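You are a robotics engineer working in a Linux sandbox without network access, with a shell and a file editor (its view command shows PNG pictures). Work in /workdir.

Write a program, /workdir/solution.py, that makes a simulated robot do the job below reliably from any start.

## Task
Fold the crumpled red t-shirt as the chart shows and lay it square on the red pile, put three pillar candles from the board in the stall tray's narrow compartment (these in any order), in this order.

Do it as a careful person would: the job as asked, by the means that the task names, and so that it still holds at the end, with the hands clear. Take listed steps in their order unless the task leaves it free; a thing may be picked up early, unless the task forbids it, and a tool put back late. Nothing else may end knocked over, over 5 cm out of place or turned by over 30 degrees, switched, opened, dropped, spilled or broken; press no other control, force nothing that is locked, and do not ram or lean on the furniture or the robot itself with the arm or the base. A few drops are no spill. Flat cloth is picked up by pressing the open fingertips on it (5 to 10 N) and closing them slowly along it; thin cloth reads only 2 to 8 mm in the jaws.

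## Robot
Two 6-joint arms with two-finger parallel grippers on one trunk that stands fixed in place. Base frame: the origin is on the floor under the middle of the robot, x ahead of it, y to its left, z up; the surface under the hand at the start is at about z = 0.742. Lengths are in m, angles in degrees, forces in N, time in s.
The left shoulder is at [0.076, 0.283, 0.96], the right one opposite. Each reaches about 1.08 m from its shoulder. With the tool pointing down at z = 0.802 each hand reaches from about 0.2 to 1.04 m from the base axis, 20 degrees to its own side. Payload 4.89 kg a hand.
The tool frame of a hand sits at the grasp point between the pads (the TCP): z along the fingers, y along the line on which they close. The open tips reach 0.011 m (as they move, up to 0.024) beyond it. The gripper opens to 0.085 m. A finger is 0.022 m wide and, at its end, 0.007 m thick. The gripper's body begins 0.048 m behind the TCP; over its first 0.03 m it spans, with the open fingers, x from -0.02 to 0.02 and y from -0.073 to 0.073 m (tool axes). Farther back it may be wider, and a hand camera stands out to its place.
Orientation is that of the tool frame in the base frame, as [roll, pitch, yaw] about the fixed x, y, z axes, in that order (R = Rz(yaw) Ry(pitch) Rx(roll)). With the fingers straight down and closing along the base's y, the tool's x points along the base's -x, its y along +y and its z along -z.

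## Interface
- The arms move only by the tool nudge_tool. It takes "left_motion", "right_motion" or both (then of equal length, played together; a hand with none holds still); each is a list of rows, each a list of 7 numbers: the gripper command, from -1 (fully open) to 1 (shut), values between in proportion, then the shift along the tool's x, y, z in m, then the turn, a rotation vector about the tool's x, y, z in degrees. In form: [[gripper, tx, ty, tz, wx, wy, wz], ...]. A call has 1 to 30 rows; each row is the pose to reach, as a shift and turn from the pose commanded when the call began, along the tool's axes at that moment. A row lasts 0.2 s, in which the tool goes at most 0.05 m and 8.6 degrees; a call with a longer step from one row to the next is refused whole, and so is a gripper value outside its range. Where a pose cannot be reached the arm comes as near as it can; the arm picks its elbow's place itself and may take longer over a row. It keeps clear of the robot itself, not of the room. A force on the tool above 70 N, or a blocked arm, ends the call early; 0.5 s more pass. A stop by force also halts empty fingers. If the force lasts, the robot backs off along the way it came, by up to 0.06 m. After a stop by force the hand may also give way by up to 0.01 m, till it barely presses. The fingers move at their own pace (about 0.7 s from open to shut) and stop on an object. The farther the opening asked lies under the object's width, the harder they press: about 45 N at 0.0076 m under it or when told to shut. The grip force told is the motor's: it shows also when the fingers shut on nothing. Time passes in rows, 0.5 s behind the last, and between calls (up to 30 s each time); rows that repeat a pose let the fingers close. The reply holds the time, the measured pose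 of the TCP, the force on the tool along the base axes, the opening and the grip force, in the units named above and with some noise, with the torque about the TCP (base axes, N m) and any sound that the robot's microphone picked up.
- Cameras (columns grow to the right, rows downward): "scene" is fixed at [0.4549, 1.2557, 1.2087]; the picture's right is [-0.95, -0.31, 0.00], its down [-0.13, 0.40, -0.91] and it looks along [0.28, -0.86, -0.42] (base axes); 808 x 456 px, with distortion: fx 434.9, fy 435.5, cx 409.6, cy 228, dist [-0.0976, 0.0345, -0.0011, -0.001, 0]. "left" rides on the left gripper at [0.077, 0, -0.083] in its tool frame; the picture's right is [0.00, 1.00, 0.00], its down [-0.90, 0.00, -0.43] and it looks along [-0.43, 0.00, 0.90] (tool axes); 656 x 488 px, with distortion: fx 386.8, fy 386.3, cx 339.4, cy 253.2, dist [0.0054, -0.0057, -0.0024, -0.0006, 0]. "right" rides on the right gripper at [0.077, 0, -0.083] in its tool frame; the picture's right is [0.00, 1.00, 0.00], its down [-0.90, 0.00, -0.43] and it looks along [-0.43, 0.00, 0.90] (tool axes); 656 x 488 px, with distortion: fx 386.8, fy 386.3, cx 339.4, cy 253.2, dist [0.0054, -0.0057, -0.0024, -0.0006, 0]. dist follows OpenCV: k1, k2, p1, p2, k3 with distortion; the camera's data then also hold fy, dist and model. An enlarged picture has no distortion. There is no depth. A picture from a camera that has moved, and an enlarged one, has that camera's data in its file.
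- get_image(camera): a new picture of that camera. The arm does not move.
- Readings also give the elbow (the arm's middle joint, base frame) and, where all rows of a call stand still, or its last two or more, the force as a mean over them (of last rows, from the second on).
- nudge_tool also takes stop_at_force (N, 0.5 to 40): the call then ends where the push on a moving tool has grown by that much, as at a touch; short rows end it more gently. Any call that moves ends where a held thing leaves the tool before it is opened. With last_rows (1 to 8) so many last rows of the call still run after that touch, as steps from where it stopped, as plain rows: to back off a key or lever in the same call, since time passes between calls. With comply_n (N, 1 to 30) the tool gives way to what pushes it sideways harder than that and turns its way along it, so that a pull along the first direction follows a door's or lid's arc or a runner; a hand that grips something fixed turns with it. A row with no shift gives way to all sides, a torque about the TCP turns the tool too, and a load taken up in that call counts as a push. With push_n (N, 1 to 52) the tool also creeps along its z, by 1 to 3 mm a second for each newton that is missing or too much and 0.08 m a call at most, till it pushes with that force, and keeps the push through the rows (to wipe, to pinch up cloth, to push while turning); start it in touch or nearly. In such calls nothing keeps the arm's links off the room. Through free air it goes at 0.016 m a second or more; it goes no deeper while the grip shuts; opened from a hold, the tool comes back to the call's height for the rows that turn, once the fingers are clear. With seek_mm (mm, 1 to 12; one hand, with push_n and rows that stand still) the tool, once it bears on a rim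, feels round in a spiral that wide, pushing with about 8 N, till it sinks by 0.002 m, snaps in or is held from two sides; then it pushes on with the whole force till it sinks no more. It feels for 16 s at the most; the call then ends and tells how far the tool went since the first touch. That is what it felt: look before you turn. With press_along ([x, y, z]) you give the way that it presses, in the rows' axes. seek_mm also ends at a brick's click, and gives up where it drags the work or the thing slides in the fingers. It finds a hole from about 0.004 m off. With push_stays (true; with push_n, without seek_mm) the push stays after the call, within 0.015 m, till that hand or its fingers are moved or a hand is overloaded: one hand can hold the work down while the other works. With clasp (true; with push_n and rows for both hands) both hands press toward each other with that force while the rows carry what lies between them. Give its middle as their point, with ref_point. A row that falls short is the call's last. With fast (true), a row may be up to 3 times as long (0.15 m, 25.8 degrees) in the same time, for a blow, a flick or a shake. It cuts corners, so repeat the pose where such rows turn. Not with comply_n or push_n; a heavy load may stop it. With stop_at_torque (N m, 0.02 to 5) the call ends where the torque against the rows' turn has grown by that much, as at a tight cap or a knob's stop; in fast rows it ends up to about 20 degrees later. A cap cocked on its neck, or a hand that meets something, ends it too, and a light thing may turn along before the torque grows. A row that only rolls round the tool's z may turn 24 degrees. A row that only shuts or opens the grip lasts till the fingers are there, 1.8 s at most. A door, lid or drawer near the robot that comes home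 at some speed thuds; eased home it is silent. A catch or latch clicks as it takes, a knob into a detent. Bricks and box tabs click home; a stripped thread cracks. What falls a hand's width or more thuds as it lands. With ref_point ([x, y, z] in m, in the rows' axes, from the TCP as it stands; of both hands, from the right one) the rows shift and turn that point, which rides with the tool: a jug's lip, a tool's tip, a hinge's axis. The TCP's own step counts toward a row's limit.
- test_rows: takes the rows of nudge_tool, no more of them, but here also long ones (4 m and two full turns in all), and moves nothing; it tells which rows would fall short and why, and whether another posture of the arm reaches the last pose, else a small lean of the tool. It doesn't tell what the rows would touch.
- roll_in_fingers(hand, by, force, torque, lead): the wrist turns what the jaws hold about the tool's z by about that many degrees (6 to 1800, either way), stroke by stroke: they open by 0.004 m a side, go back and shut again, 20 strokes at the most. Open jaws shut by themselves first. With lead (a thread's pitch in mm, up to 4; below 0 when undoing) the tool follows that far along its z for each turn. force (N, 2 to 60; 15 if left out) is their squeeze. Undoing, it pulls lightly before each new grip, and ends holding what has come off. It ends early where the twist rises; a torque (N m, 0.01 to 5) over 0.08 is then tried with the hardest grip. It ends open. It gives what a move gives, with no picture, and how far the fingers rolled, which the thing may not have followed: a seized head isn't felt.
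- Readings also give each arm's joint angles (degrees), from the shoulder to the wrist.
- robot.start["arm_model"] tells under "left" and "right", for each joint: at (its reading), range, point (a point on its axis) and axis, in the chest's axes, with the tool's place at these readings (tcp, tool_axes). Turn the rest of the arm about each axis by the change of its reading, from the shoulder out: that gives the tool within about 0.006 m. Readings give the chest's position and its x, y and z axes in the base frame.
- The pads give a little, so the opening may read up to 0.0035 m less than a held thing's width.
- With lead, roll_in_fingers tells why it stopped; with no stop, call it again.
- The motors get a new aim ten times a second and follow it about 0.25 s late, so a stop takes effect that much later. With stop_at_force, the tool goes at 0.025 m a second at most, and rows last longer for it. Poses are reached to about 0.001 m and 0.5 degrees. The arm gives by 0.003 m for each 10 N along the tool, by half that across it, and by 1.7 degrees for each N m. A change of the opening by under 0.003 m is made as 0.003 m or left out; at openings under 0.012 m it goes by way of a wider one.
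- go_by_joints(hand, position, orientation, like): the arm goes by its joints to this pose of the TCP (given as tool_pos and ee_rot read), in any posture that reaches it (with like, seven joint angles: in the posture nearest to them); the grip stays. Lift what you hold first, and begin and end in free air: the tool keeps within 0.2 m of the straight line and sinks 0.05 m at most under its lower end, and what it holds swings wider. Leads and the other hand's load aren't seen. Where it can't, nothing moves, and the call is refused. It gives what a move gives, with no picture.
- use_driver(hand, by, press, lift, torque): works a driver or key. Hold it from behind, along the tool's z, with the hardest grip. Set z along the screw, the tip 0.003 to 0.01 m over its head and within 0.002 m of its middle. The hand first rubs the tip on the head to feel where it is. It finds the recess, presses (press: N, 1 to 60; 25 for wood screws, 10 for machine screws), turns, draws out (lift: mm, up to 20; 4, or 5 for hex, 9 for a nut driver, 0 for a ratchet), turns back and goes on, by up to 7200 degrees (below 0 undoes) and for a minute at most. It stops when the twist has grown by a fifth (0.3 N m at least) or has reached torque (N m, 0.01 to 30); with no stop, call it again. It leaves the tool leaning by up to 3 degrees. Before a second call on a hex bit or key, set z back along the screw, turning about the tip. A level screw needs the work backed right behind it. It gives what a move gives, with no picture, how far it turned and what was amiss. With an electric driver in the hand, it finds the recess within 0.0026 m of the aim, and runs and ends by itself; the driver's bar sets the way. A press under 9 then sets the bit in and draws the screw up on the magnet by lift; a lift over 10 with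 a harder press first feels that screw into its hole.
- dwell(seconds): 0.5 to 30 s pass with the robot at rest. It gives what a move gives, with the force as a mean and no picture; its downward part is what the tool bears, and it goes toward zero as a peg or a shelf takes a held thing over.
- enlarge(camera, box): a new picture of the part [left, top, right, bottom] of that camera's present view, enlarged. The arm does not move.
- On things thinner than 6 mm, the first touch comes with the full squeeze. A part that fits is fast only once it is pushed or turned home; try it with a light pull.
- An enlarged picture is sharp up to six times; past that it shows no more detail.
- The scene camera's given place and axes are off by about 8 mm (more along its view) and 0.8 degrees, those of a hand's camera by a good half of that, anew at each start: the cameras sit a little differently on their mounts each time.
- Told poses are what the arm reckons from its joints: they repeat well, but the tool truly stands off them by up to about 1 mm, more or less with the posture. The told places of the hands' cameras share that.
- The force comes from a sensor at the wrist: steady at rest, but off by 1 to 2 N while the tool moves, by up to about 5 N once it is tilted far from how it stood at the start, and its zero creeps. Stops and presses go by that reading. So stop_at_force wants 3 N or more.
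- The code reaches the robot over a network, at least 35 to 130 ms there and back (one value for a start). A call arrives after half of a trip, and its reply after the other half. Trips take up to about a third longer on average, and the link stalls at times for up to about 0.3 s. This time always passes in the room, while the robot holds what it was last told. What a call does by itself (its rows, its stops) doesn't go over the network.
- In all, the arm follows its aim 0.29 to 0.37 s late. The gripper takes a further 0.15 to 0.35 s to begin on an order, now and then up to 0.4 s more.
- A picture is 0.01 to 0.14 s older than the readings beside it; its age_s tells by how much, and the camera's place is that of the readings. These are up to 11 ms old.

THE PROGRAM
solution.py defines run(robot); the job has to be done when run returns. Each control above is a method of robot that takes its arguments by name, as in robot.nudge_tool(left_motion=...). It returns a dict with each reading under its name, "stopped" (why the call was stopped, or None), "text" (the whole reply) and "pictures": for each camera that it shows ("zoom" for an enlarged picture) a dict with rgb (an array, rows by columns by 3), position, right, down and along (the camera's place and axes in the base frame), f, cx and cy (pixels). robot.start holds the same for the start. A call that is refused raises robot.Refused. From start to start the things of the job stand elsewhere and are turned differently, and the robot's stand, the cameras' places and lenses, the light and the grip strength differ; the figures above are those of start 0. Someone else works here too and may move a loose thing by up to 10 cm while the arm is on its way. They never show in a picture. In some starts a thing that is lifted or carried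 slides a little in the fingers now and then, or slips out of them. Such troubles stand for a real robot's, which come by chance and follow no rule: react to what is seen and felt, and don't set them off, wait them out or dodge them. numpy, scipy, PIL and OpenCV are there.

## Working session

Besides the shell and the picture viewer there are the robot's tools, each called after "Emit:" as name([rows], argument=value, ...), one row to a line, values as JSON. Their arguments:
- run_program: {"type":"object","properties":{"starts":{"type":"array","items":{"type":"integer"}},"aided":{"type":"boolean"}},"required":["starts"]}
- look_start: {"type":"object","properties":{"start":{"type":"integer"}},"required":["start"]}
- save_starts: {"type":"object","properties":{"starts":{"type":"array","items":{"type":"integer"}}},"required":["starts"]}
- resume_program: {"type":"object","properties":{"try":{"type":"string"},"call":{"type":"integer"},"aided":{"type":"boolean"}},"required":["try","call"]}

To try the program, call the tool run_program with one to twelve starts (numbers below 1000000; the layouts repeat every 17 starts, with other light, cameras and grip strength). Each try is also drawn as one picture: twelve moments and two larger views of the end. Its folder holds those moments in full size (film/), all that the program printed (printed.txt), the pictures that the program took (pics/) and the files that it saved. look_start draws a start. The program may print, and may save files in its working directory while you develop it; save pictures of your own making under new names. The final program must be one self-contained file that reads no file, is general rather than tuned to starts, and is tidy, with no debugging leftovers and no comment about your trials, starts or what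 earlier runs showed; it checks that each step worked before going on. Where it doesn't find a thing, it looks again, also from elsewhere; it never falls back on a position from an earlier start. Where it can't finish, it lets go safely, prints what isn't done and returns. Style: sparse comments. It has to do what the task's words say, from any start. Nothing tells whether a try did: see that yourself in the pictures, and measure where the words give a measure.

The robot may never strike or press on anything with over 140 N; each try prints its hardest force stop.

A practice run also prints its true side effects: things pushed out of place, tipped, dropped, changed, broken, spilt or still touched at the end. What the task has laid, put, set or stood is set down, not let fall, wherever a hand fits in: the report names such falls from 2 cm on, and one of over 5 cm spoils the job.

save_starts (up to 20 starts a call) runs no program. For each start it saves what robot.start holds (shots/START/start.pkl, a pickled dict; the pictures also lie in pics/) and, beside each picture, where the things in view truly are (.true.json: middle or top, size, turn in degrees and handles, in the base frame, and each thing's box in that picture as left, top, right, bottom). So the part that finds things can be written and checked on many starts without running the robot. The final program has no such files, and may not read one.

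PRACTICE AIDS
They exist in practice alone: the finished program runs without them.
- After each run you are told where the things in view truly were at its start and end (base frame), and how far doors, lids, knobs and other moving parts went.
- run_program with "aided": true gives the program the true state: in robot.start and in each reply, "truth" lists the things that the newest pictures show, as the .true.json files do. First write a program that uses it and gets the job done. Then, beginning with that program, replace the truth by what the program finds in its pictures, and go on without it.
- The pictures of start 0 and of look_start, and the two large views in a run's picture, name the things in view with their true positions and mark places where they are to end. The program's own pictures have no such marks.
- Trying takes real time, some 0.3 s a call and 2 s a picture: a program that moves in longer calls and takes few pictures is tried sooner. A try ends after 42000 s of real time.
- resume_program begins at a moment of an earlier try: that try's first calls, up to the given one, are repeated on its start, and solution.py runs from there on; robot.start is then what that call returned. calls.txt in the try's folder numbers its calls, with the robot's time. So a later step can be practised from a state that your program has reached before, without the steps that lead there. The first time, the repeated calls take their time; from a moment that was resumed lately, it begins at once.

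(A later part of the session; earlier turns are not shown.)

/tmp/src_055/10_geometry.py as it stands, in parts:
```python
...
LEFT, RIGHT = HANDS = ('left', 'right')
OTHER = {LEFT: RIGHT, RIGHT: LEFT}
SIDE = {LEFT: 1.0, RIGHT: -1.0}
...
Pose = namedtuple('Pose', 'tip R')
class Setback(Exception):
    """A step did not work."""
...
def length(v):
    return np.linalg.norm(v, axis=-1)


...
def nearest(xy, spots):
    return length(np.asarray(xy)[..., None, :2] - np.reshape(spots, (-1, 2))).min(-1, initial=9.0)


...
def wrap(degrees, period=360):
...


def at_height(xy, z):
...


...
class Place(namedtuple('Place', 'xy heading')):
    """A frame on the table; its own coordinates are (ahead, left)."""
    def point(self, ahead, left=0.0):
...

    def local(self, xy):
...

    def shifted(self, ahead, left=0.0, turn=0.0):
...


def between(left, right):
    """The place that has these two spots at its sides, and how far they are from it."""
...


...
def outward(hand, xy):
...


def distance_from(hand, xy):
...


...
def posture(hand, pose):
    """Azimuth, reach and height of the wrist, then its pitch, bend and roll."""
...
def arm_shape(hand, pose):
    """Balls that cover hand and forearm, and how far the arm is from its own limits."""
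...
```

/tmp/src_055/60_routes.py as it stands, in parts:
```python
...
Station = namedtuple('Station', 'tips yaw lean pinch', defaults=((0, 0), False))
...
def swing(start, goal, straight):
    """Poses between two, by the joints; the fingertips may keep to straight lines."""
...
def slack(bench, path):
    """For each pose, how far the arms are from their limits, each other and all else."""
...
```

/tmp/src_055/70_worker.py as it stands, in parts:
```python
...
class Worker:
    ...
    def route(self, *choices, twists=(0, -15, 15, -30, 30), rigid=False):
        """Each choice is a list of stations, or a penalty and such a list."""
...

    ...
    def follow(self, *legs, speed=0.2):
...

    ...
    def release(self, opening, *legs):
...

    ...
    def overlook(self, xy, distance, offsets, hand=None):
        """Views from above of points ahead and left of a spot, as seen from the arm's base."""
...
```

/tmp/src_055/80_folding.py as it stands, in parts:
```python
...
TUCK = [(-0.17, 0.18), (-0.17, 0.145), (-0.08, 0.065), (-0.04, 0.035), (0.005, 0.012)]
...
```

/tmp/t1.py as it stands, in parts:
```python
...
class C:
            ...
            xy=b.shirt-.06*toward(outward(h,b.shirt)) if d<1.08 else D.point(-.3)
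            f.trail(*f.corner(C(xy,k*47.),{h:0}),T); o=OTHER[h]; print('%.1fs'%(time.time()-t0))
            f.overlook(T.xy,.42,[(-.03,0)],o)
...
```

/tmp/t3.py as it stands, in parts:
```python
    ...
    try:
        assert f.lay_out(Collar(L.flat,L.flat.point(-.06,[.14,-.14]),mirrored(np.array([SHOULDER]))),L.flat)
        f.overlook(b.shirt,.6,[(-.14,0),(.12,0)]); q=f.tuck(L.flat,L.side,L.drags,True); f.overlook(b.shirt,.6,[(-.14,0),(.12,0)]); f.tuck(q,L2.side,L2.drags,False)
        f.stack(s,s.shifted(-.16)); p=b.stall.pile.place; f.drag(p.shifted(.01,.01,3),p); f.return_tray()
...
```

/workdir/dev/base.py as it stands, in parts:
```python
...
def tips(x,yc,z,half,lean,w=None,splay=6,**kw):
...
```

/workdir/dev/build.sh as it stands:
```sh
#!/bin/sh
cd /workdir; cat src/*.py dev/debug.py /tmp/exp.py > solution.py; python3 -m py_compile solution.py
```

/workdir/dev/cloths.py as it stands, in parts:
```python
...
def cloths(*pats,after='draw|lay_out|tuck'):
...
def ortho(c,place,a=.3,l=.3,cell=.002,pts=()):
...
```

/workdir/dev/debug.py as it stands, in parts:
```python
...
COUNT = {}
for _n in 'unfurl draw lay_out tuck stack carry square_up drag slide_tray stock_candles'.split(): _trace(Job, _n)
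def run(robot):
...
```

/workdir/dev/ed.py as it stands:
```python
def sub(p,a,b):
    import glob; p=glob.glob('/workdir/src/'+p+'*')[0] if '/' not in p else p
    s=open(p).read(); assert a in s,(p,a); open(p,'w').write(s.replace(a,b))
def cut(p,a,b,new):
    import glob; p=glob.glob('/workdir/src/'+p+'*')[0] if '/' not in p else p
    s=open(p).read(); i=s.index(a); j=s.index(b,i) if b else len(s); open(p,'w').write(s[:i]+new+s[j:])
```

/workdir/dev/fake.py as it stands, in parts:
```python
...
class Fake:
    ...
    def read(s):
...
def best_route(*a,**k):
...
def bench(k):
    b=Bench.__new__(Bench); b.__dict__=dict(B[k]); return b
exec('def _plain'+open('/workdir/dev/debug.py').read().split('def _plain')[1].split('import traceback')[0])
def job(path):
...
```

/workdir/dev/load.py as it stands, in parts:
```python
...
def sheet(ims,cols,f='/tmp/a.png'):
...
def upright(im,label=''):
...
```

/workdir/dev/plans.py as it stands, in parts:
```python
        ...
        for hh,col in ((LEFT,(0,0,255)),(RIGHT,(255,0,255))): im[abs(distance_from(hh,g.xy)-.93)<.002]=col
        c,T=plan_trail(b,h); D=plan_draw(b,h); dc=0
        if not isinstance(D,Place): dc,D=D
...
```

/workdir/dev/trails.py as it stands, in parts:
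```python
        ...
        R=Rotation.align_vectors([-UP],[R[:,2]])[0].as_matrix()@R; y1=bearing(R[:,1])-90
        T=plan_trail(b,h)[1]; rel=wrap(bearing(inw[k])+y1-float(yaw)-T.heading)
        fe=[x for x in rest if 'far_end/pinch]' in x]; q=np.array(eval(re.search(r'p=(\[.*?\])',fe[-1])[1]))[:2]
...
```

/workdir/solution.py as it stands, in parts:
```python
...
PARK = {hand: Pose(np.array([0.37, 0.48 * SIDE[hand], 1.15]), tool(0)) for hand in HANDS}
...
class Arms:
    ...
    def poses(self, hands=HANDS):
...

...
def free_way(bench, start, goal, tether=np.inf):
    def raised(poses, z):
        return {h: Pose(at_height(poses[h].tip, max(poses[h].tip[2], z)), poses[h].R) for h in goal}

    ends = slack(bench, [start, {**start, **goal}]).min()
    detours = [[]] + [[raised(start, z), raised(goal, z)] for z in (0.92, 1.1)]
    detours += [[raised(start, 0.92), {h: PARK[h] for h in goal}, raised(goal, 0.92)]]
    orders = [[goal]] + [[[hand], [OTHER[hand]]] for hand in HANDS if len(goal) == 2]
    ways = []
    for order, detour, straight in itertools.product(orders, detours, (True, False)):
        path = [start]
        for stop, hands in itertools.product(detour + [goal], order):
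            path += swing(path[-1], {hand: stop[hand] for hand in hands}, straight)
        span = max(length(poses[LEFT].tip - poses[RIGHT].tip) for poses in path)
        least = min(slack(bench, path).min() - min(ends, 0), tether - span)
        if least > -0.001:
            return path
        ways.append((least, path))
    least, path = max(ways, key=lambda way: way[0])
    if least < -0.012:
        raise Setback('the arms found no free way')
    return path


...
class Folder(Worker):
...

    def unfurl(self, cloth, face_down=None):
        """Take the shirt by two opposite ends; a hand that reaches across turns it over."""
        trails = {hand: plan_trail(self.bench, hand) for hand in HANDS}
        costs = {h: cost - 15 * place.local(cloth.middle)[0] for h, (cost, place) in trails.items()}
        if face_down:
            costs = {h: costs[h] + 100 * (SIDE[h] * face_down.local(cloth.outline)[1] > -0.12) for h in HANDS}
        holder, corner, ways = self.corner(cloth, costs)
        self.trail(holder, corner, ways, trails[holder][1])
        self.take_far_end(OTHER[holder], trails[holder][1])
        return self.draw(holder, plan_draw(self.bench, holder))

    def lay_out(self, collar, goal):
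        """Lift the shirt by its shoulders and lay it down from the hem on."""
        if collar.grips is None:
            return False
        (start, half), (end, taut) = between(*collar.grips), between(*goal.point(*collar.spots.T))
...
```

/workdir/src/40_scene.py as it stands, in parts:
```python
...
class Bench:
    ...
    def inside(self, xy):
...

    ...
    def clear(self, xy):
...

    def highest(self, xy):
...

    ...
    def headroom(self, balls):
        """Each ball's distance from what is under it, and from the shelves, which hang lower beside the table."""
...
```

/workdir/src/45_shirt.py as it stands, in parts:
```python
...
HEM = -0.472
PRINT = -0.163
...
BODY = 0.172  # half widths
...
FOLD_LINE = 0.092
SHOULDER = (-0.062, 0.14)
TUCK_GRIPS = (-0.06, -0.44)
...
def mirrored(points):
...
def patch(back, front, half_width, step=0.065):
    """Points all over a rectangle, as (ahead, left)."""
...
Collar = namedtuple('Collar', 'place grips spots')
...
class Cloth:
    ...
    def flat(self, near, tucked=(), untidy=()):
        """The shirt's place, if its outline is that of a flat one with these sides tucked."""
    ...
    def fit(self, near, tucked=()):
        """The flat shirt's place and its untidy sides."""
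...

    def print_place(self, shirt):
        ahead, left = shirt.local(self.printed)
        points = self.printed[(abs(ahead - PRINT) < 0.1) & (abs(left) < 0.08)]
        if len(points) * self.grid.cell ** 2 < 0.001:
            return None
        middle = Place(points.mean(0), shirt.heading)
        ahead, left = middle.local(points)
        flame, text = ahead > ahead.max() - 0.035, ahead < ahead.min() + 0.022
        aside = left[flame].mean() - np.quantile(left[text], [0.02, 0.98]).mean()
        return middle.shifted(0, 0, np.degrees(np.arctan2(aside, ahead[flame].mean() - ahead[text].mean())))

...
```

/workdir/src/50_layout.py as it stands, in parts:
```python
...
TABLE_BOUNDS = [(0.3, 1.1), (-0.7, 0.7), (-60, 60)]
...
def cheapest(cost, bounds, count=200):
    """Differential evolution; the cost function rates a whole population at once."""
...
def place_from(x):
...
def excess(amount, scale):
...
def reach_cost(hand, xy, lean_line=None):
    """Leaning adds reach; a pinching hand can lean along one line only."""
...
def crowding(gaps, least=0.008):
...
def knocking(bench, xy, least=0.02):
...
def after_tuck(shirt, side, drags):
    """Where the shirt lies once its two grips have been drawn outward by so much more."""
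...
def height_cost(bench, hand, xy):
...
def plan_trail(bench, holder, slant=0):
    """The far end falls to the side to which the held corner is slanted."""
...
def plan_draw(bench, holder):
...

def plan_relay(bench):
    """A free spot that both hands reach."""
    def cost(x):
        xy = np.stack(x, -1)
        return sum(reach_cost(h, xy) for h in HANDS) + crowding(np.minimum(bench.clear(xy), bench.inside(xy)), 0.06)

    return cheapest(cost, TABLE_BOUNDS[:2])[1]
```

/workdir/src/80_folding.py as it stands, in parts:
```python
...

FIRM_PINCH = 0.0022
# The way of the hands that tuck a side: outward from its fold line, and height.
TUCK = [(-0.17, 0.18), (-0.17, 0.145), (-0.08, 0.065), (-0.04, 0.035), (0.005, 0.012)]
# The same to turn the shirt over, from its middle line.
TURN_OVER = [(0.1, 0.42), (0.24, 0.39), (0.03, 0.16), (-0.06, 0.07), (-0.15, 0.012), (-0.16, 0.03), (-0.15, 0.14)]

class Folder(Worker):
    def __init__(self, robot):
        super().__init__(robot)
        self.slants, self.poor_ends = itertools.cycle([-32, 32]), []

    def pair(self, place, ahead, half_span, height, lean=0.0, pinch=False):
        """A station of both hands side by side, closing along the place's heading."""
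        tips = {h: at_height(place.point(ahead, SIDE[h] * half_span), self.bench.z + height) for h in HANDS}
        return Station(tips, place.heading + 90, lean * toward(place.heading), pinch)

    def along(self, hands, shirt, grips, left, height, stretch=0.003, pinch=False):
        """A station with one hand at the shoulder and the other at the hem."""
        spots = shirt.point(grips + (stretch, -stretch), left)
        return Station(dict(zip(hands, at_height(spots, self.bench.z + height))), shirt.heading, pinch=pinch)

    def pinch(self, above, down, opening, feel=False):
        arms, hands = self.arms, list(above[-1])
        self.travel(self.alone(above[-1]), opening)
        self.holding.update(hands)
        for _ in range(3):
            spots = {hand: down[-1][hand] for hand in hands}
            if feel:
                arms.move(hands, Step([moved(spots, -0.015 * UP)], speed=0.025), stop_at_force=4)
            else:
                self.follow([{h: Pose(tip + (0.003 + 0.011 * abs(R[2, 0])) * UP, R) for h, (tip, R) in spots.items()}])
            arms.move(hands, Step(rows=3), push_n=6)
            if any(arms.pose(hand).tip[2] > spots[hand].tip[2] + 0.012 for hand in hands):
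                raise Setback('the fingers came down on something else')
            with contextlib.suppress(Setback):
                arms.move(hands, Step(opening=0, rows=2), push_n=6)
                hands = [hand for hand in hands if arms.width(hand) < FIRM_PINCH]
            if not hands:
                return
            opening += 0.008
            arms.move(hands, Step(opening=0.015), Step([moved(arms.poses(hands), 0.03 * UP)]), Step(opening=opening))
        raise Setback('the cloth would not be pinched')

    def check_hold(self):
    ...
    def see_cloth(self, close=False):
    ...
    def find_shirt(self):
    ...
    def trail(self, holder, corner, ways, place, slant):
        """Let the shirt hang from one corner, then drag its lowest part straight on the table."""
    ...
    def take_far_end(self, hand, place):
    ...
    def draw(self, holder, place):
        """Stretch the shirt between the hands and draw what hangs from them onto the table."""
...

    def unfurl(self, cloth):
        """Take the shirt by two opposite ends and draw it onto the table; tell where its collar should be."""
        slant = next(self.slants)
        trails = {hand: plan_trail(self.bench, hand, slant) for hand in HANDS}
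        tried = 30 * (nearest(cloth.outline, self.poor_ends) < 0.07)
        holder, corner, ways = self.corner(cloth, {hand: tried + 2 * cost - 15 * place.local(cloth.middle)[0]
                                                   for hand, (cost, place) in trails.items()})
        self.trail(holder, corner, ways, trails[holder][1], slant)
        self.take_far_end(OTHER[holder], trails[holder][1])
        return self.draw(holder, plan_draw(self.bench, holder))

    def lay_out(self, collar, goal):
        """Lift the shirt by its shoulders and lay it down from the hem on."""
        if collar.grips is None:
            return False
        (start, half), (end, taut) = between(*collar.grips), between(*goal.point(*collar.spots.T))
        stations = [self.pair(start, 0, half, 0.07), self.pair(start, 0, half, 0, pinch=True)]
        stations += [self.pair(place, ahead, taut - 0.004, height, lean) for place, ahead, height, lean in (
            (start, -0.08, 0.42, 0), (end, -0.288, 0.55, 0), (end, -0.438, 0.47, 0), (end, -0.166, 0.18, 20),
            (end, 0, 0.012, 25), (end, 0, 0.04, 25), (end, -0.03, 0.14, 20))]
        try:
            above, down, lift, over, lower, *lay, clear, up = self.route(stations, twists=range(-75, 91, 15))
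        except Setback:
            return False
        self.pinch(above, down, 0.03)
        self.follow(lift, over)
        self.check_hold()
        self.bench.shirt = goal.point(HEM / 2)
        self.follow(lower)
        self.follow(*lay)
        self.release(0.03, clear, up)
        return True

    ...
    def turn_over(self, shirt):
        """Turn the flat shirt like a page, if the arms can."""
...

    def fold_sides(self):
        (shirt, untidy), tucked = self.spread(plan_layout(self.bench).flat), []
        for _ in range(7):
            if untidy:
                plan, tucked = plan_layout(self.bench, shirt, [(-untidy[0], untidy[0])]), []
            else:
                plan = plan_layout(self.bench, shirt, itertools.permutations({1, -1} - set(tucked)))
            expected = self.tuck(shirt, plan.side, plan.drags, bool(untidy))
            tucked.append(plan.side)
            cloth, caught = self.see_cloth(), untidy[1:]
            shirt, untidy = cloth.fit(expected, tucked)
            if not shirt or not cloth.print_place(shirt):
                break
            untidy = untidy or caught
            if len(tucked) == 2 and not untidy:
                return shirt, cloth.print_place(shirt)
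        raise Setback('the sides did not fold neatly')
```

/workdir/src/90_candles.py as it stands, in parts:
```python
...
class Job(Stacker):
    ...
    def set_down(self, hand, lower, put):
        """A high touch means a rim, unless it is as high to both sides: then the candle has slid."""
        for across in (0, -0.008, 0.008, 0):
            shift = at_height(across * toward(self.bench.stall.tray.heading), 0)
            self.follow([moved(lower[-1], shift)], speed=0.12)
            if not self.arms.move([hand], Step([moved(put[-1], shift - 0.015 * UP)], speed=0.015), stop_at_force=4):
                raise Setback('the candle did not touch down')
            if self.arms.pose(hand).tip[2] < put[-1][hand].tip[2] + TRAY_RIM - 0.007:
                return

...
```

```bash
cd /workdir && python3 - <<'EOF'
exec(open('/workdir/dev/ed.py').read())
sub('90','TRAY_RIM - 0.007','TRAY_RIM / 2')
sub('/tmp/t1.py','plan_trail(b,h)','plan_trail(b,h,-32)'); sub('/tmp/t1.py','{h:0}),T)','{h:0}),T,-32)')
sub('/workdir/dev/plans.py','plan_trail(b,h)','plan_trail(b,h,-32)')
sub('/workdir/dev/trails.py','plan_trail(b,h)[1]','plan_trail(b,h,-32)[1]')
sub('/tmp/t3.py',"        f.overlook(b.shirt,.6,[(-.14,0),(.12,0)]); q=","        print('  turn',f.turn_over(L.flat)); f.overlook(b.shirt,.6,[(-.14,0),(.12,0)]); q=")
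sub('/workdir/dev/debug.py','unfurl draw lay_out tuck','unfurl draw lay_out turn_over tuck')
EOF
(time python3 /tmp/t1.py > /tmp/t1.txt 2>&1) 2>&1 | grep real & python3 /tmp/t3.py 2>&1 | cut -c1-250; wait; grep -B1 -E "FAIL|SLACK" /tmp/t1.txt | cut -c1-330
```

```text
real	2m43.897s
0 33.6 22.4 21.4 [0.97 0.31] -4 (array([0.67, 0.5 ]), -33) (array([0.87, 0.22]), -30)
  turn False
   SLACK -0.015 [(array([0.91, 0.38, 0.74]), array([ 6.41,  0.74,  0.05,  0.  ,  0.  , 10.55]), np.float64(0.06555273821080254)), (array([0.53, 0.41, 0.75]), array([ 59.39,   0.8 ,  -0.  ,  14.43, -26.59,  60.1 ]), np.float64(0.01167572136337125))] f
   SLACK -0.015 [(array([0.91, 0.38, 0.74]), array([ 6.41,  0.74,  0.05,  0.  ,  0.  , 10.55]), np.float64(0.06555273821080254)), (array([0.53, 0.41, 0.75]), array([ 59.39,   0.8 ,  -0.  ,  14.43, -26.59,  60.1 ]), np.float64(0.01167572136337125))] p
   SLACK -0.015 [(array([0.91, 0.38, 0.74]), array([ 6.41,  0.74,  0.05,  0.  ,  0.  , 10.55]), np.float64(0.06555273821080254)), (array([0.53, 0.41, 0.75]), array([ 59.39,   0.8 ,  -0.  ,  14.43, -26.59,  60.1 ]), np.float64(0.01167572136337125))] p
   SLACK -0.053 [(array([0.91, 0.35, 0.77]), array([4.46, 0.74, 0.08, 0.  , 0.  , 8.6 ]), np.float64(0.06269265764482601)), (array([0.53, 0.38, 0.78]), array([ 54.86,   0.73,   0.01,  24.28, -12.66,  56.26]), np.float64(0.08248433322364535))] follow 
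1 3.1 3.1 3.1 [0.88 0.05] 1 None None
  turn True
2 6.2 4.4 3.8 [ 1.02 -0.22] -8 (array([0.78, 0.1 ]), -13) None
  turn True
3 2.3 1.7 1.5 [0.87 0.1 ] 10 None None
  turn True
4 3.4 3.4 3.4 [ 0.87 -0.01] -17 (array([0.64, 0.36]), -23) None
  turn True
5 7.5 5.8 5.4 [ 0.9  -0.12] -47 (array([0.86, 0.28]), -47) None
  turn True
   FAIL the arms found no free way [('<module>', 10), ('overlook', 64), ('travel', 31), ('free_way', 113)]
6 4.2 3.7 3.7 [ 0.87 -0.12] -32 (array([0.79, 0.28]), -41) None
  turn True
7 3.6 3.1 3.1 [ 0.84 -0.  ] 1 (array([0.54, 0.28]), 6) None
  turn True
8 20.1 18.0 17.5 [0.86 0.34] -5 (array([0.56, 0.54]), -20) (array([0.57, 0.28]), -20)
  turn False
9 3.7 2.0 1.8 [ 0.98 -0.27] -14 None None
  turn True
10 4.8 4.0 3.9 [ 0.9  -0.15] -35 (array([0.82, 0.27]), -47) None
  turn True
11 3.4 3.3 3.3 [ 0.85 -0.03] -17 (array([0.62, 0.32]), -17) None
  turn True
12 1.5 1.2 1.0 [ 0.83 -0.03] -7 None None
  turn True
13 3.5 3.5 3.5 [0.87 0.06] 4 (array([0.55, 0.32]), 7) None
  turn True
14 17.5 11.2 5.1 [ 1.07 -0.17] -6 (array([0.83, 0.14]), -14) None
  turn True
15 5.0 2.3 1.7 [ 1.02 -0.2 ] -11 None None
  turn True
16 3.6 3.5 3.4 [0.82 0.04] 6 (array([0.55, 0.29]), 11) None
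  turn True
14 right heap 1.05 cost 0.3 [ 0.86 -0.04] -71 draw [ 0.94 -0.11] -5 3.8s
   SLACK -0.025 [(array([1.02, 0.11, 0.97]), array([  -7.08,    0.77,    0.18,   31.29,  -12.59, -177.53]), np.float64(-0.025057489994891227)), (array([ 0.98, -0.33,  1.34]), array([-0.18,  0.65,  0.47, 49.76, -8.4 ,  1.34]), np.float64(0.004811399201378297))] follow draw
```

```bash
cd /workdir && sed -n 30,60p dev/cloths.py; cat > /tmp/v.py <<'EOF'
exec(open('/workdir/dev/cloths.py').read())
ims=[]
for name,step,c,near,t in cloths('055','059','052','053','054',after='draw'):
    ims.append(upright(ortho(c,near.shifted(-.2),.36,.33,.0025),name))
sheet(ims,7)
EOF
python3 /tmp/v.py
```

```text
                yield f"{run.split('/')[-1].replace('_start',':')}:{ps[-1]+1}",step,c,near,list(tucked)
def ortho(c,place,a=.3,l=.3,cell=.002,pts=()):
    g=Grid(place,a,l,cell); P=at_height(g.xy,c.bench.z+.005); im=np.zeros(g.shape+(3,),np.uint8)
    for v in c.views[::-1]:
        m=v.shows(P); im[m]=cv2.remap(v.rgb,v.project(P).astype(np.float32),None,1)[m]
    for Q,col,r in pts:
        for q in g.index(Q).T: cv2.circle(im,(int(q[1]+.5),int(q[0]+.5)),r,col,-1)
    return im
```

View /tmp/a.png

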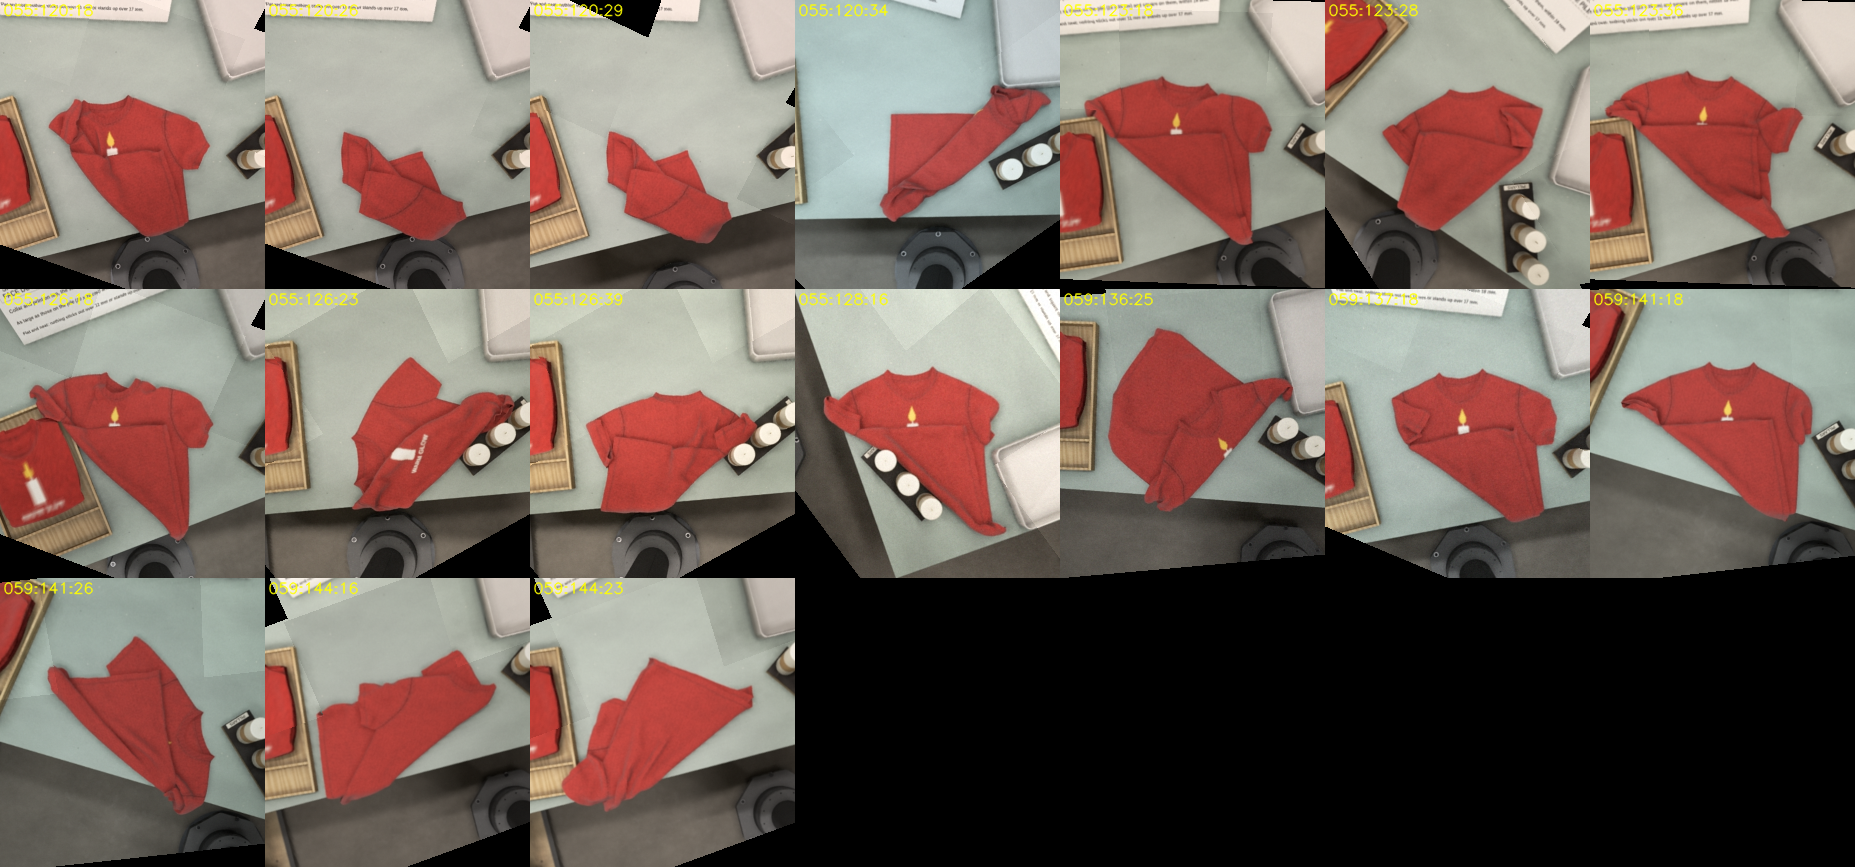

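```bash
cd /workdir && cat > /tmp/e1.py <<'EOF'
exec(open('/workdir/dev/ed.py').read())
cut('80','# The same to turn the shirt over','\n\nclass Folder','''# The ways of the hands that hold the shoulders: ahead, height and lean.
LAY_OUT = [(-0.288, 0.55, 0), (-0.438, 0.47, 0), (-0.166, 0.18, 20), (0, 0.012, 25), (0, 0.04, 25), (-0.03, 0.14, 20)]
TURN_OVER = [(0.24, 0.55, 0), (0.24, 0.3, 0), (0.13, 0.14, -20), (0, 0.012, -25), (0, 0.04, -25), (0.03, 0.14, -20)]
''')
cut('80','    def along(','    def pinch(','')
cut('80','    def lay_out','    def fold_sides','''    def lay_out(self, collar, goal, way):
        """Lift the shirt by its shoulders and lay it down from the hem on; tell whether the arms could."""
        if collar.grips is None:
            return False
        (start, half), (end, taut) = between(*collar.grips), between(*goal.point(*collar.spots.T))
        midway = Place((start.point(-0.08) + end.point(way[0][0])) / 2, (start.heading + end.heading) / 2)
        stations = [self.pair(start, 0, half, 0.07), self.pair(start, 0, half, 0, pinch=True),
                    self.pair(start, -0.08, taut - 0.004, 0.42), self.pair(midway, 0, taut - 0.004, 0.52)]
        stations += [self.pair(end, ahead, taut - 0.004, height, lean) for ahead, height, lean in way]
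        try:
            above, down, *legs, clear, up = self.route(stations, twists=range(-75, 91, 15))
        except Setback:
            return False
        self.pinch(above, down, 0.03)
        self.follow(*legs[:3])
        self.check_hold()
        self.bench.shirt = end.point(0.4 * way[1][0])
        self.follow(legs[3])
        self.follow(*legs[4:])
        self.release(0.03, clear, up)
        return True

    def spread(self, goal):
        """Bring the shirt to lie flat and face up; tell where, and which sides are untidy."""
        lays, expected, cloth = 0, None, self.find_shirt()
        for _ in range(14):
            collar = cloth.collar(expected)
            shirt, untidy = cloth.fit(collar.place if collar else expected) if lays else (None, [])
            if shirt and cloth.print_place(shirt):
                return shirt, untidy
            sideways = collar and not cloth.face_up(collar.place) and plan_turn(self.bench)
            if sideways and self.lay_out(collar, sideways, TURN_OVER):
                lays, expected = 0, sideways.shifted(2 * SHOULDER[0], 0, 180)
            elif collar and lays < 2 and self.lay_out(collar, goal, LAY_OUT):
                lays, expected = lays + 1, goal
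            else:
                lays, expected = 0, self.unfurl(cloth)
            cloth = self.see_cloth()
        raise Setback('the shirt would not lie flat')

    def tuck(self, shirt, side, drags, high):
        """Lift the shirt along a fold line and lay it down again over its hanging side and sleeve.

        A high lift also lets the other side drop open.
        """
        def station(hands, place, out, height, stretch=0.003, pinch=False):
            spots = place.point(grips + (stretch, -stretch), side * (FOLD_LINE + out))
            return Station(dict(zip(hands, at_height(spots, self.bench.z + height))), place.heading, pinch=pinch)

        grips, after = np.array(TUCK_GRIPS), after_tuck(shirt, side, drags)
        grips[1] += np.clip(0.012 - self.bench.inside(shirt.point(grips[1], side * FOLD_LINE)), 0, 0.07)
        lifts = [(60 * high, [])] + high * [(0, [(-0.25, 0.4), (-0.37, 0.37)]), (20, [(-0.25, 0.4), (-0.3, 0.33)])]
        above, down, lift, *lay, clear, up = self.route(*((penalty, [
            station(hands, shirt, 0, 0.07, 0), station(hands, shirt, 0, 0, 0, True),
            *(station(hands, shirt, *spot) for spot in swing_out + TUCK),
            *(station(hands, after, *spot) for spot in ((-0.015, 0.006), (0.01, 0.014), (0, 0.14)))])
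            for hands in (HANDS, HANDS[::-1]) for penalty, swing_out in lifts))
        self.pinch(above, down, 0.032)
        self.follow(lift)
        self.check_hold()
        self.bench.shirt = after.point(HEM / 2)
        self.follow(*lay)
        self.release(0.014, clear, up)
        return after

''')
sub('45','''    def print_place(self''','''    def face_up(self, shirt):
        return np.sum(nearest(self.printed, shirt.point(PRINT + 0.03)) < 0.06) * self.grid.cell ** 2 > 0.0001

    def print_place(self''')
sub('50','''def plan_relay''','''def plan_turn(bench):
    """Where to lay the shirt backward and sideways, so that the hands can change shoulders."""
    def cost(x):
        place = place_from(x)
        grips = place.point(SHOULDER[0], [-SHOULDER[1], SHOULDER[1]])
        collar, area = place.point(*patch(-0.14, -0.02, 0.18)), place.point(*patch(-0.14, 0.26, 0.21))
        askew = wrap(place.heading + 90 - sum(outward(h, place.xy) for h in HANDS) / 2, 180)
        return (sum(reach_cost(h, grips) + height_cost(bench, h, place.point([0.18], SIDE[h] * SHOULDER[1]))
                    for h in HANDS) + excess(abs(askew), 6) + excess(abs(grips[..., 1]), 0.1)
                + crowding(np.minimum(bench.clear(collar), bench.inside(collar))) + knocking(bench, area)
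                + excess(-np.minimum(bench.clear(area), bench.inside(area)), 0.05))

    plans = [cheapest(cost, TABLE_BOUNDS[:2] + [(heading - 30, heading + 30)]) for heading in (-90, 90)]
    return place_from(min(plans, key=lambda plan: plan[0])[1])


def plan_relay''')
sub('/workdir/dev/debug.py','lay_out turn_over tuck','lay_out tuck')
sub('/tmp/t3.py',"print('  turn',f.turn_over(L.flat)); ","")
sub('/tmp/t3.py',"[SHOULDER]))),L.flat)","[SHOULDER]))),L.flat,LAY_OUT)")
EOF
python3 /tmp/e1.py; cat > /tmp/t4.py <<'EOF'
exec(open('/workdir/dev/fake.py').read())
import traceback
PL=pickle.load(open('/tmp/plans2.pkl','rb'))
def col(p): return Collar(p,p.point(-.062,[.14,-.14]),mirrored(np.array([SHOULDER])))
for k in map(int,sys.argv[1:] or B):
    b=bench(k); f=Job(Fake()); f.bench=b; f.look=lambda h:None; f.robot.w=.006; t0=time.time()
    L=PL[k][0]; D=plan_draw(b,LEFT); S=plan_turn(b); print(k,'draw',D.xy.round(2),round(D.heading),'turn',S.xy.round(2),round(S.heading),end=' ')
    try:
        print(f.lay_out(col(D),S,TURN_OVER),end=' '); f.overlook(b.shirt,.6,[(-.14,0),(.12,0)])
        print(f.lay_out(col(S.shifted(-.124,0,180)),L.flat,LAY_OUT),'%.0fs'%(time.time()-t0),flush=True)
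    except (Setback,AssertionError) as e: print('   FAIL',e,[(x.name,x.lineno) for x in traceback.extract_tb(e.__traceback__)])
EOF
python3 /tmp/t4.py 0 1 2 3 4 5 6 7 > /tmp/o1.txt & python3 /tmp/t4.py 8 9 10 11 12 13 14 15 16 > /tmp/o2.txt; wait; cat /tmp/o1.txt /tmp/o2.txt | sed 's/np.float64([^)]*)//g; s/array//g' | cut -c1-260
```

```text
0 draw [0.87 0.33] -10 turn [0.7  0.19] -84 True True 9s
1 draw [0.83 0.07] 9 turn [0.62 0.  ] 91 True True 9s
2 draw [ 0.93 -0.13] 17 turn [ 0.74 -0.15] 91 True False 9s
3 draw [0.77 0.12] 23 turn [0.57 0.05] 93 True True 8s
4 draw [0.78 0.11] 20 turn [0.58 0.04] 88 True True 8s
5 draw [0.88 0.01] -4 turn [ 0.69 -0.1 ] 84 True True 14s
6 draw [0.84 0.03] 0 turn [ 0.64 -0.03] 82 True True 8s
7 draw [0.77 0.05] 23 turn [ 0.61 -0.02] 90 True True 8s
8 draw [0.72 0.4 ] -16 turn [0.61 0.2 ] -76 True True 10s
9 draw [ 0.89 -0.17] 11 turn [ 0.72 -0.16] 83 True True 9s
10 draw [ 0.85 -0.03] 0 turn [0.63 0.02] 91 True True 10s
11 draw [0.83 0.03] 1 turn [0.65 0.06] -84 True True 9s
12 draw [0.77 0.03] 12 turn [0.56 0.04] 93 True True 8s
13 draw [0.77 0.06] 18 turn [0.58 0.03] 92 True True 8s
14 draw [ 0.96 -0.04] 16 turn [ 0.79 -0.13] 115 True False 13s
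15 draw [ 0.9  -0.15] 12 turn [ 0.74 -0.15] 90 True True 10s
16 draw [0.77 0.03] 23 turn [0.62 0.  ] 90 True True 8s
```

```bash
cd /workdir && cat > /tmp/t5.py <<'EOF'
exec(open('/workdir/dev/fake.py').read())
PL=pickle.load(open('/tmp/plans2.pkl','rb'))
def col(p): return Collar(p,p.point(-.062,[.14,-.14]),mirrored(np.array([SHOULDER])))
for k in (2,14):
    b=bench(k); f=Job(Fake()); f.bench=b; L=PL[k][0]; S=plan_turn(b)
    def route(st,**kw):
        for i in range(len(st)-1):
            try: best_route(b,[(0,st[i:i+2])],kw['twists'],{},False); r='ok'
            except Setback: r='NO'
            print(k,i,r,[t.round(2) for t in st[i+1].tips.values()],round(st[i+1].yaw))
        raise Setback
    f.route=route
    f.lay_out(col(S.shifted(-.124,0,180)),L.flat,LAY_OUT)
EOF
python3 /tmp/t5.py | grep -B1 NO
```

```text
2 0 NO [array([ 0.88, -0.21,  0.73]), array([ 0.6 , -0.22,  0.73])] 1
2 1 NO [array([ 0.88, -0.13,  1.15]), array([ 0.61, -0.14,  1.15])] 1
--
2 8 ok [array([ 0.95, -0.05,  0.87]), array([ 0.92, -0.32,  0.87])] 84
14 0 NO [array([ 0.95, -0.12,  0.73]), array([ 0.69, -0.24,  0.73])] 25
14 1 NO [array([ 0.91, -0.05,  1.15]), array([ 0.66, -0.17,  1.15])] 25
```

```bash
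cd /workdir && python3 - <<'EOF'
exec(open('/workdir/dev/ed.py').read())
sub('50','''        return (sum(reach_cost(h, grips) + height_cost(bench, h, place.point([0.18], SIDE[h] * SHOULDER[1]))
                    for h in HANDS) + excess(abs(askew), 6) + excess(abs(grips[..., 1]), 0.1)
''','''        reach = sum(reach_cost(h, grips) + excess(distance_from(h, grips) - 0.98, 0.007)
                    + height_cost(bench, h, place.point([0.18], SIDE[h] * SHOULDER[1])) for h in HANDS)
        return (reach + excess(abs(askew), 6) + excess(abs(grips[..., 1]), 0.1)
''')
EOF
python3 /tmp/t4.py 0 2 5 > /tmp/o1.txt & python3 /tmp/t4.py 8 14 15 > /tmp/o2.txt; wait; cat /tmp/o1.txt /tmp/o2.txt | sed 's/np.float64([^)]*)//g; s/array//g' | cut -c1-260; cp /tmp/batch.py /tmp/exp.py; cat /tmp/exp.py; dev/build.sh
```

```text
0 draw [0.87 0.33] -10 turn [0.65 0.06] -88 True True 13s
2 draw [ 0.93 -0.13] 17 turn [ 0.74 -0.09] 105 True True 9s
5 draw [0.88 0.01] -4 turn [ 0.69 -0.1 ] 84 True True 15s
8 draw [0.72 0.4 ] -16 turn [0.61 0.2 ] -76 True True 11s
14 draw [ 0.96 -0.04] 16 turn [ 0.78 -0.07] 120 True True 15s
15 draw [ 0.9  -0.15] 12 turn [ 0.73 -0.09] 103 True True 10s
def main(robot): LIMIT[0]=2; COUNT.update(unfurl=2,tuck=5,stack=1); _run(robot)
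```

```bash
cd /workdir && cat > /tmp/e1.py <<'EOF'
exec(open('/workdir/dev/ed.py').read())
cut('80','TURN_OVER = [','\n\nclass Folder','')
sub('80','# The ways of the hands that hold the shoulders','# The way of the hands that hold the shoulders')
sub('80','FIRM_PINCH = 0.0022\n','FIRM_PINCH = 0.0022\nSLANT = 32  # of a held corner against the way that it is trailed\n')
sub('80','[-32, 32]','[-SLANT, SLANT]')
cut('50','def plan_turn','def plan_relay','')
cut('45','    def face_up','    def print_place','')
sub('80','def lay_out(self, collar, goal, way)','def lay_out(self, collar, goal)')
sub('80','end.point(way[0][0])','end.point(LAY_OUT[0][0])')
sub('80','lean in way]','lean in LAY_OUT]')
sub('80','end.point(0.4 * way[1][0])','goal.point(HEM / 2)')
cut('80','            sideways = collar and','                lays, expected = lays + 1','''            if shirt:
                lays, expected = 0, self.unfurl(cloth, face_down=shirt)
            elif collar and lays < 2 and self.lay_out(collar, goal):
''')
cut('80','    def unfurl','    def lay_out','''    def unfurl(self, cloth, face_down=None):
        """Take the shirt by two opposite ends; a hand that reaches across turns it over."""
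        slants = dict.fromkeys(HANDS, next(self.slants))
        barred = dict.fromkeys(HANDS, 30 * (nearest(cloth.outline, self.poor_ends) < 0.07))
        if face_down:
            slants = {h: SLANT * SIDE[h] for h in HANDS}
            barred = {h: 1000 * length(cloth.outline - face_down.point(HEM, -SIDE[h] * BODY)) for h in HANDS}
        trails = {h: plan_trail(self.bench, h, slants[h]) for h in HANDS}
        holder, corner, ways = self.corner(cloth, {h: barred[h] + 2 * cost - 15 * place.local(cloth.middle)[0]
                                                   for h, (cost, place) in trails.items()})
        self.trail(holder, corner, ways, trails[holder][1], slants[holder])
        self.take_far_end(OTHER[holder], trails[holder][1])
        return self.draw(holder, plan_draw(self.bench, holder))

''')
sub('/tmp/t3.py',"[SHOULDER]))),L.flat,LAY_OUT)","[SHOULDER]))),L.flat)")
EOF
python3 /tmp/e1.py; python3 /tmp/t3.py 5 8 | cut -c1-200; echo 'def main(robot): LIMIT[0]=2; COUNT.update(unfurl=3,tuck=5,stack=1); _run(robot)' > /tmp/batch.py; cp /tmp/batch.py /tmp/exp.py; dev/build.sh; python3 -m pyflakes <(cat src/*.py) 2>&1 | head
```

```text
5 7.5 5.8 5.4 [ 0.9  -0.12] -47 (array([0.86, 0.28]), -47) None
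   FAIL the arms found no free way [('<module>', 10), ('overlook', 64), ('travel', 31), ('free_way', 113)]
8 20.1 18.0 17.5 [0.86 0.34] -5 (array([0.56, 0.54]), -20) (array([0.57, 0.28]), -20)
python3.13: No module named pyflakes
```

```bash
cd /workdir && cat > /tmp/t5.py <<'EOF'
exec(open('/workdir/dev/fake.py').read())
PL=pickle.load(open('/tmp/plans2.pkl','rb'))
b=bench(5); f=Job(Fake()); f.bench=b; f.look=lambda h:None; f.robot.w=.006; L,L2,s,H=PL[5]
_fw=free_way
def free_way(b,start,goal,t=np.inf):
    try: return _fw(b,start,goal,t)
    except Setback:
        for P in (start,goal): print([(h,P[h].tip.round(2),posture(h,P[h]).round(2)) for h in P],slack(b,[P]))
        for st in (True,False): print(slack(b,swing(start,goal,st)))
        print([b.headroom(arm_shape(h,start[h])[0]) for h in HANDS])
        raise
f.lay_out(Collar(L.flat,L.flat.point(-.06,[.14,-.14]),mirrored(np.array([SHOULDER]))),L.flat)
f.overlook(b.shirt,.6,[(-.14,0),(.12,0)]); print('a'); q=f.tuck(L.flat,L.side,L.drags,True); f.overlook(b.shirt,.6,[(-.14,0),(.12,0)])
EOF
python3 /tmp/t5.py 2>&1 | head -30 | cut -c1-330
```

```text
a
[('left', array([0.51, 0.11, 0.88]), array([-19.95,   0.43,   0.18,   0.  ,   0.  ,  26.69])), ('right', array([ 0.77, -0.17,  0.88]), array([   7.25,    0.6 ,    0.16,    8.11,    5.87, -125.7 ]))] [0.036]
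[('left', array([0.62, 0.09, 1.22]), array([-19.82,   0.59,   0.54, -10.8 ,   2.09,  10.81])), ('right', array([ 0.37, -0.48,  1.15]), array([-36.07,   0.19,   0.46,   0.  ,   0.  , -36.07]))] [0.0118]
[ 0.0163 -0.0141 -0.0031  0.0081  0.0196  0.0314  0.0437  0.0566  0.069   0.0736  0.0742  0.0727  0.059   0.0354  0.0118]
[ 0.0067 -0.0339 -0.0379 -0.0326 -0.0246 -0.0154 -0.0099 -0.0004  0.0016  0.0125  0.0265  0.0434  0.0593  0.0356  0.0118]
[array([0.142 , 0.174 , 0.194 , 0.194 , 0.226 , 0.238 , 0.299 , 0.371 , 0.35  , 0.34  , 0.34  , 0.3978, 0.4435, 0.4893, 0.535 , 0.5258, 0.4729, 0.4229, 0.3365]), array([0.1417, 0.1728, 0.1859, 0.1997, 0.2243, 0.2358, 0.2657, 0.2253, 0.1672, 0.1168, 0.06  , 0.048 , 0.0922, 0.1364, 0.1806, 0.2768, 0.3212, 0.3777, 0.3069])]
Traceback (most recent call last):
  File "/tmp/t5.py", line 13, in <module>
    f.overlook(b.shirt,.6,[(-.14,0),(.12,0)]); print('a'); q=f.tuck(L.flat,L.side,L.drags,True); f.overlook(b.shirt,.6,[(-.14,0),(.12,0)])
                                                                                                 ~~~~~~~~~~^^^^^^^^^^^^^^^^^^^^^^^^^^^^^^^
  File "/workdir/src/70_worker.py", line 64, in overlook
    self.travel(goals[np.minimum(slacks, 0.005).argmax()], FULL_OPEN)
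    ~~~~~~~~~~~^^^^^^^^^^^^^^^^^^^^^^^^^^^^^^^^^^^^^^^^^^^^^^^^^^^^^^
  File "/workdir/src/70_worker.py", line 31, in travel
    path = free_way(self.bench, self.arms.poses(), goal, tether)
  File "/tmp/t5.py", line 6, in free_way
    try: return _fw(b,start,goal,t)
                ~~~^^^^^^^^^^^^^^^^
  File "/workdir/src/60_routes.py", line 113, in free_way
    raise Setback('the arms found no free way')
Setback: the arms found no free way
```

```bash
cd /workdir && cat >> /tmp/t5.py <<'EOF'
EOF
python3 - <<'EOF'
s=open('/tmp/t5.py').read()
s=s.replace("        for st in (True,False): print(slack(b,swing(start,goal,st)))\n","""        up={h:Pose(at_height(p.tip,1.1),p.R) for h,p in start.items()}
        for a,c in ((start,up),(up,goal),(start,goal)):
            P=swing(a,c,True); print(slack(b,P)); print('   ',np.array([b.headroom(arm_shape(RIGHT,p[RIGHT])[0]).argmin() for p in P]),slack(None,P).min())
        print(b.shelves,b.top,b.highest(np.array([[.66,-.36]])))
""")
open('/tmp/t5.py','w').write(s)
EOF
python3 /tmp/t5.py 2>&1 | sed -n 4,11p | cut -c1-400
```

```text
[0.0367 0.0373 0.0379 0.0385 0.039  0.0395 0.0399 0.0403 0.0406 0.0409 0.0411 0.0385 0.03   0.0151 0.0001]
    [11 11 11 11 11 11 11 11 11 11 11  7 10 10 10] 0.07860652551923059
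[-0.0044 -0.0141 -0.0031  0.0081  0.0196  0.0314  0.0437  0.0566  0.069   0.0736  0.0667  0.053   0.0392  0.0255  0.0118]
    [10 10 10 10 10 10 10 10  3  3  3  3  3  3  3] 0.011771615631390175
[ 0.0163 -0.0141 -0.0031  0.0081  0.0196  0.0314  0.0437  0.0566  0.069   0.0736  0.0742  0.0727  0.059   0.0354  0.0118]
    [10 10 10 10 10 10 10 10  3  3  3  3  3  3  3] 0.011771615631390175
Box(place=Place(xy=array([ 1.2667, -0.2551]), heading=np.float64(46.362220464808466)), ahead=np.float64(0.6213461209107317), left=0.32) Box(place=Place(xy=array([0.97  , 0.0278]), heading=np.float64(46.362220464808466)), ahead=np.float64(0.6213461209107317), left=np.float64(0.4099885654711301)) 0.038000000000000034
[array([0.142 , 0.174 , 0.194 , 0.194 , 0.226 , 0.238 , 0.299 , 0.371 , 0.35  , 0.34  , 0.34  , 0.3978, 0.4435, 0.4893, 0.535 , 0.5258, 0.4729, 0.4229, 0.3365]), array([0.1417, 0.1728, 0.1859, 0.1997, 0.2243, 0.2358, 0.2657, 0.2253, 0.1672, 0.1168, 0.06  , 0.048 , 0.0922, 0.1364, 0.1806, 0.2768, 0.3212, 0.3777, 0.3069])]
```

```bash
cd /workdir && python3 - <<'EOF'
exec(open('/workdir/dev/ed.py').read())
sub('60','''    orders = [[goal]]''','''    detours += [[{h: Pose(PARK[h].tip, poses[h].R) for h in goal}] for poses in (start, goal)]
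    orders = [[goal]]''')
EOF
python3 /tmp/t3.py 5 10 | cut -c1-200; dev/build.sh; python3 -c "import ast;ast.parse(open('solution.py').read())"; echo $((153%17)) $((161%17)) $((154%17)) $((158%17))
```

```text
5 7.5 5.8 5.4 [ 0.9  -0.12] -47 (array([0.86, 0.28]), -47) None
   FAIL the arms found no free way [('<module>', 10), ('overlook', 64), ('travel', 31), ('free_way', 114)]
10 4.8 4.0 3.9 [ 0.9  -0.15] -35 (array([0.82, 0.27]), -47) None
0 8 1 5
```

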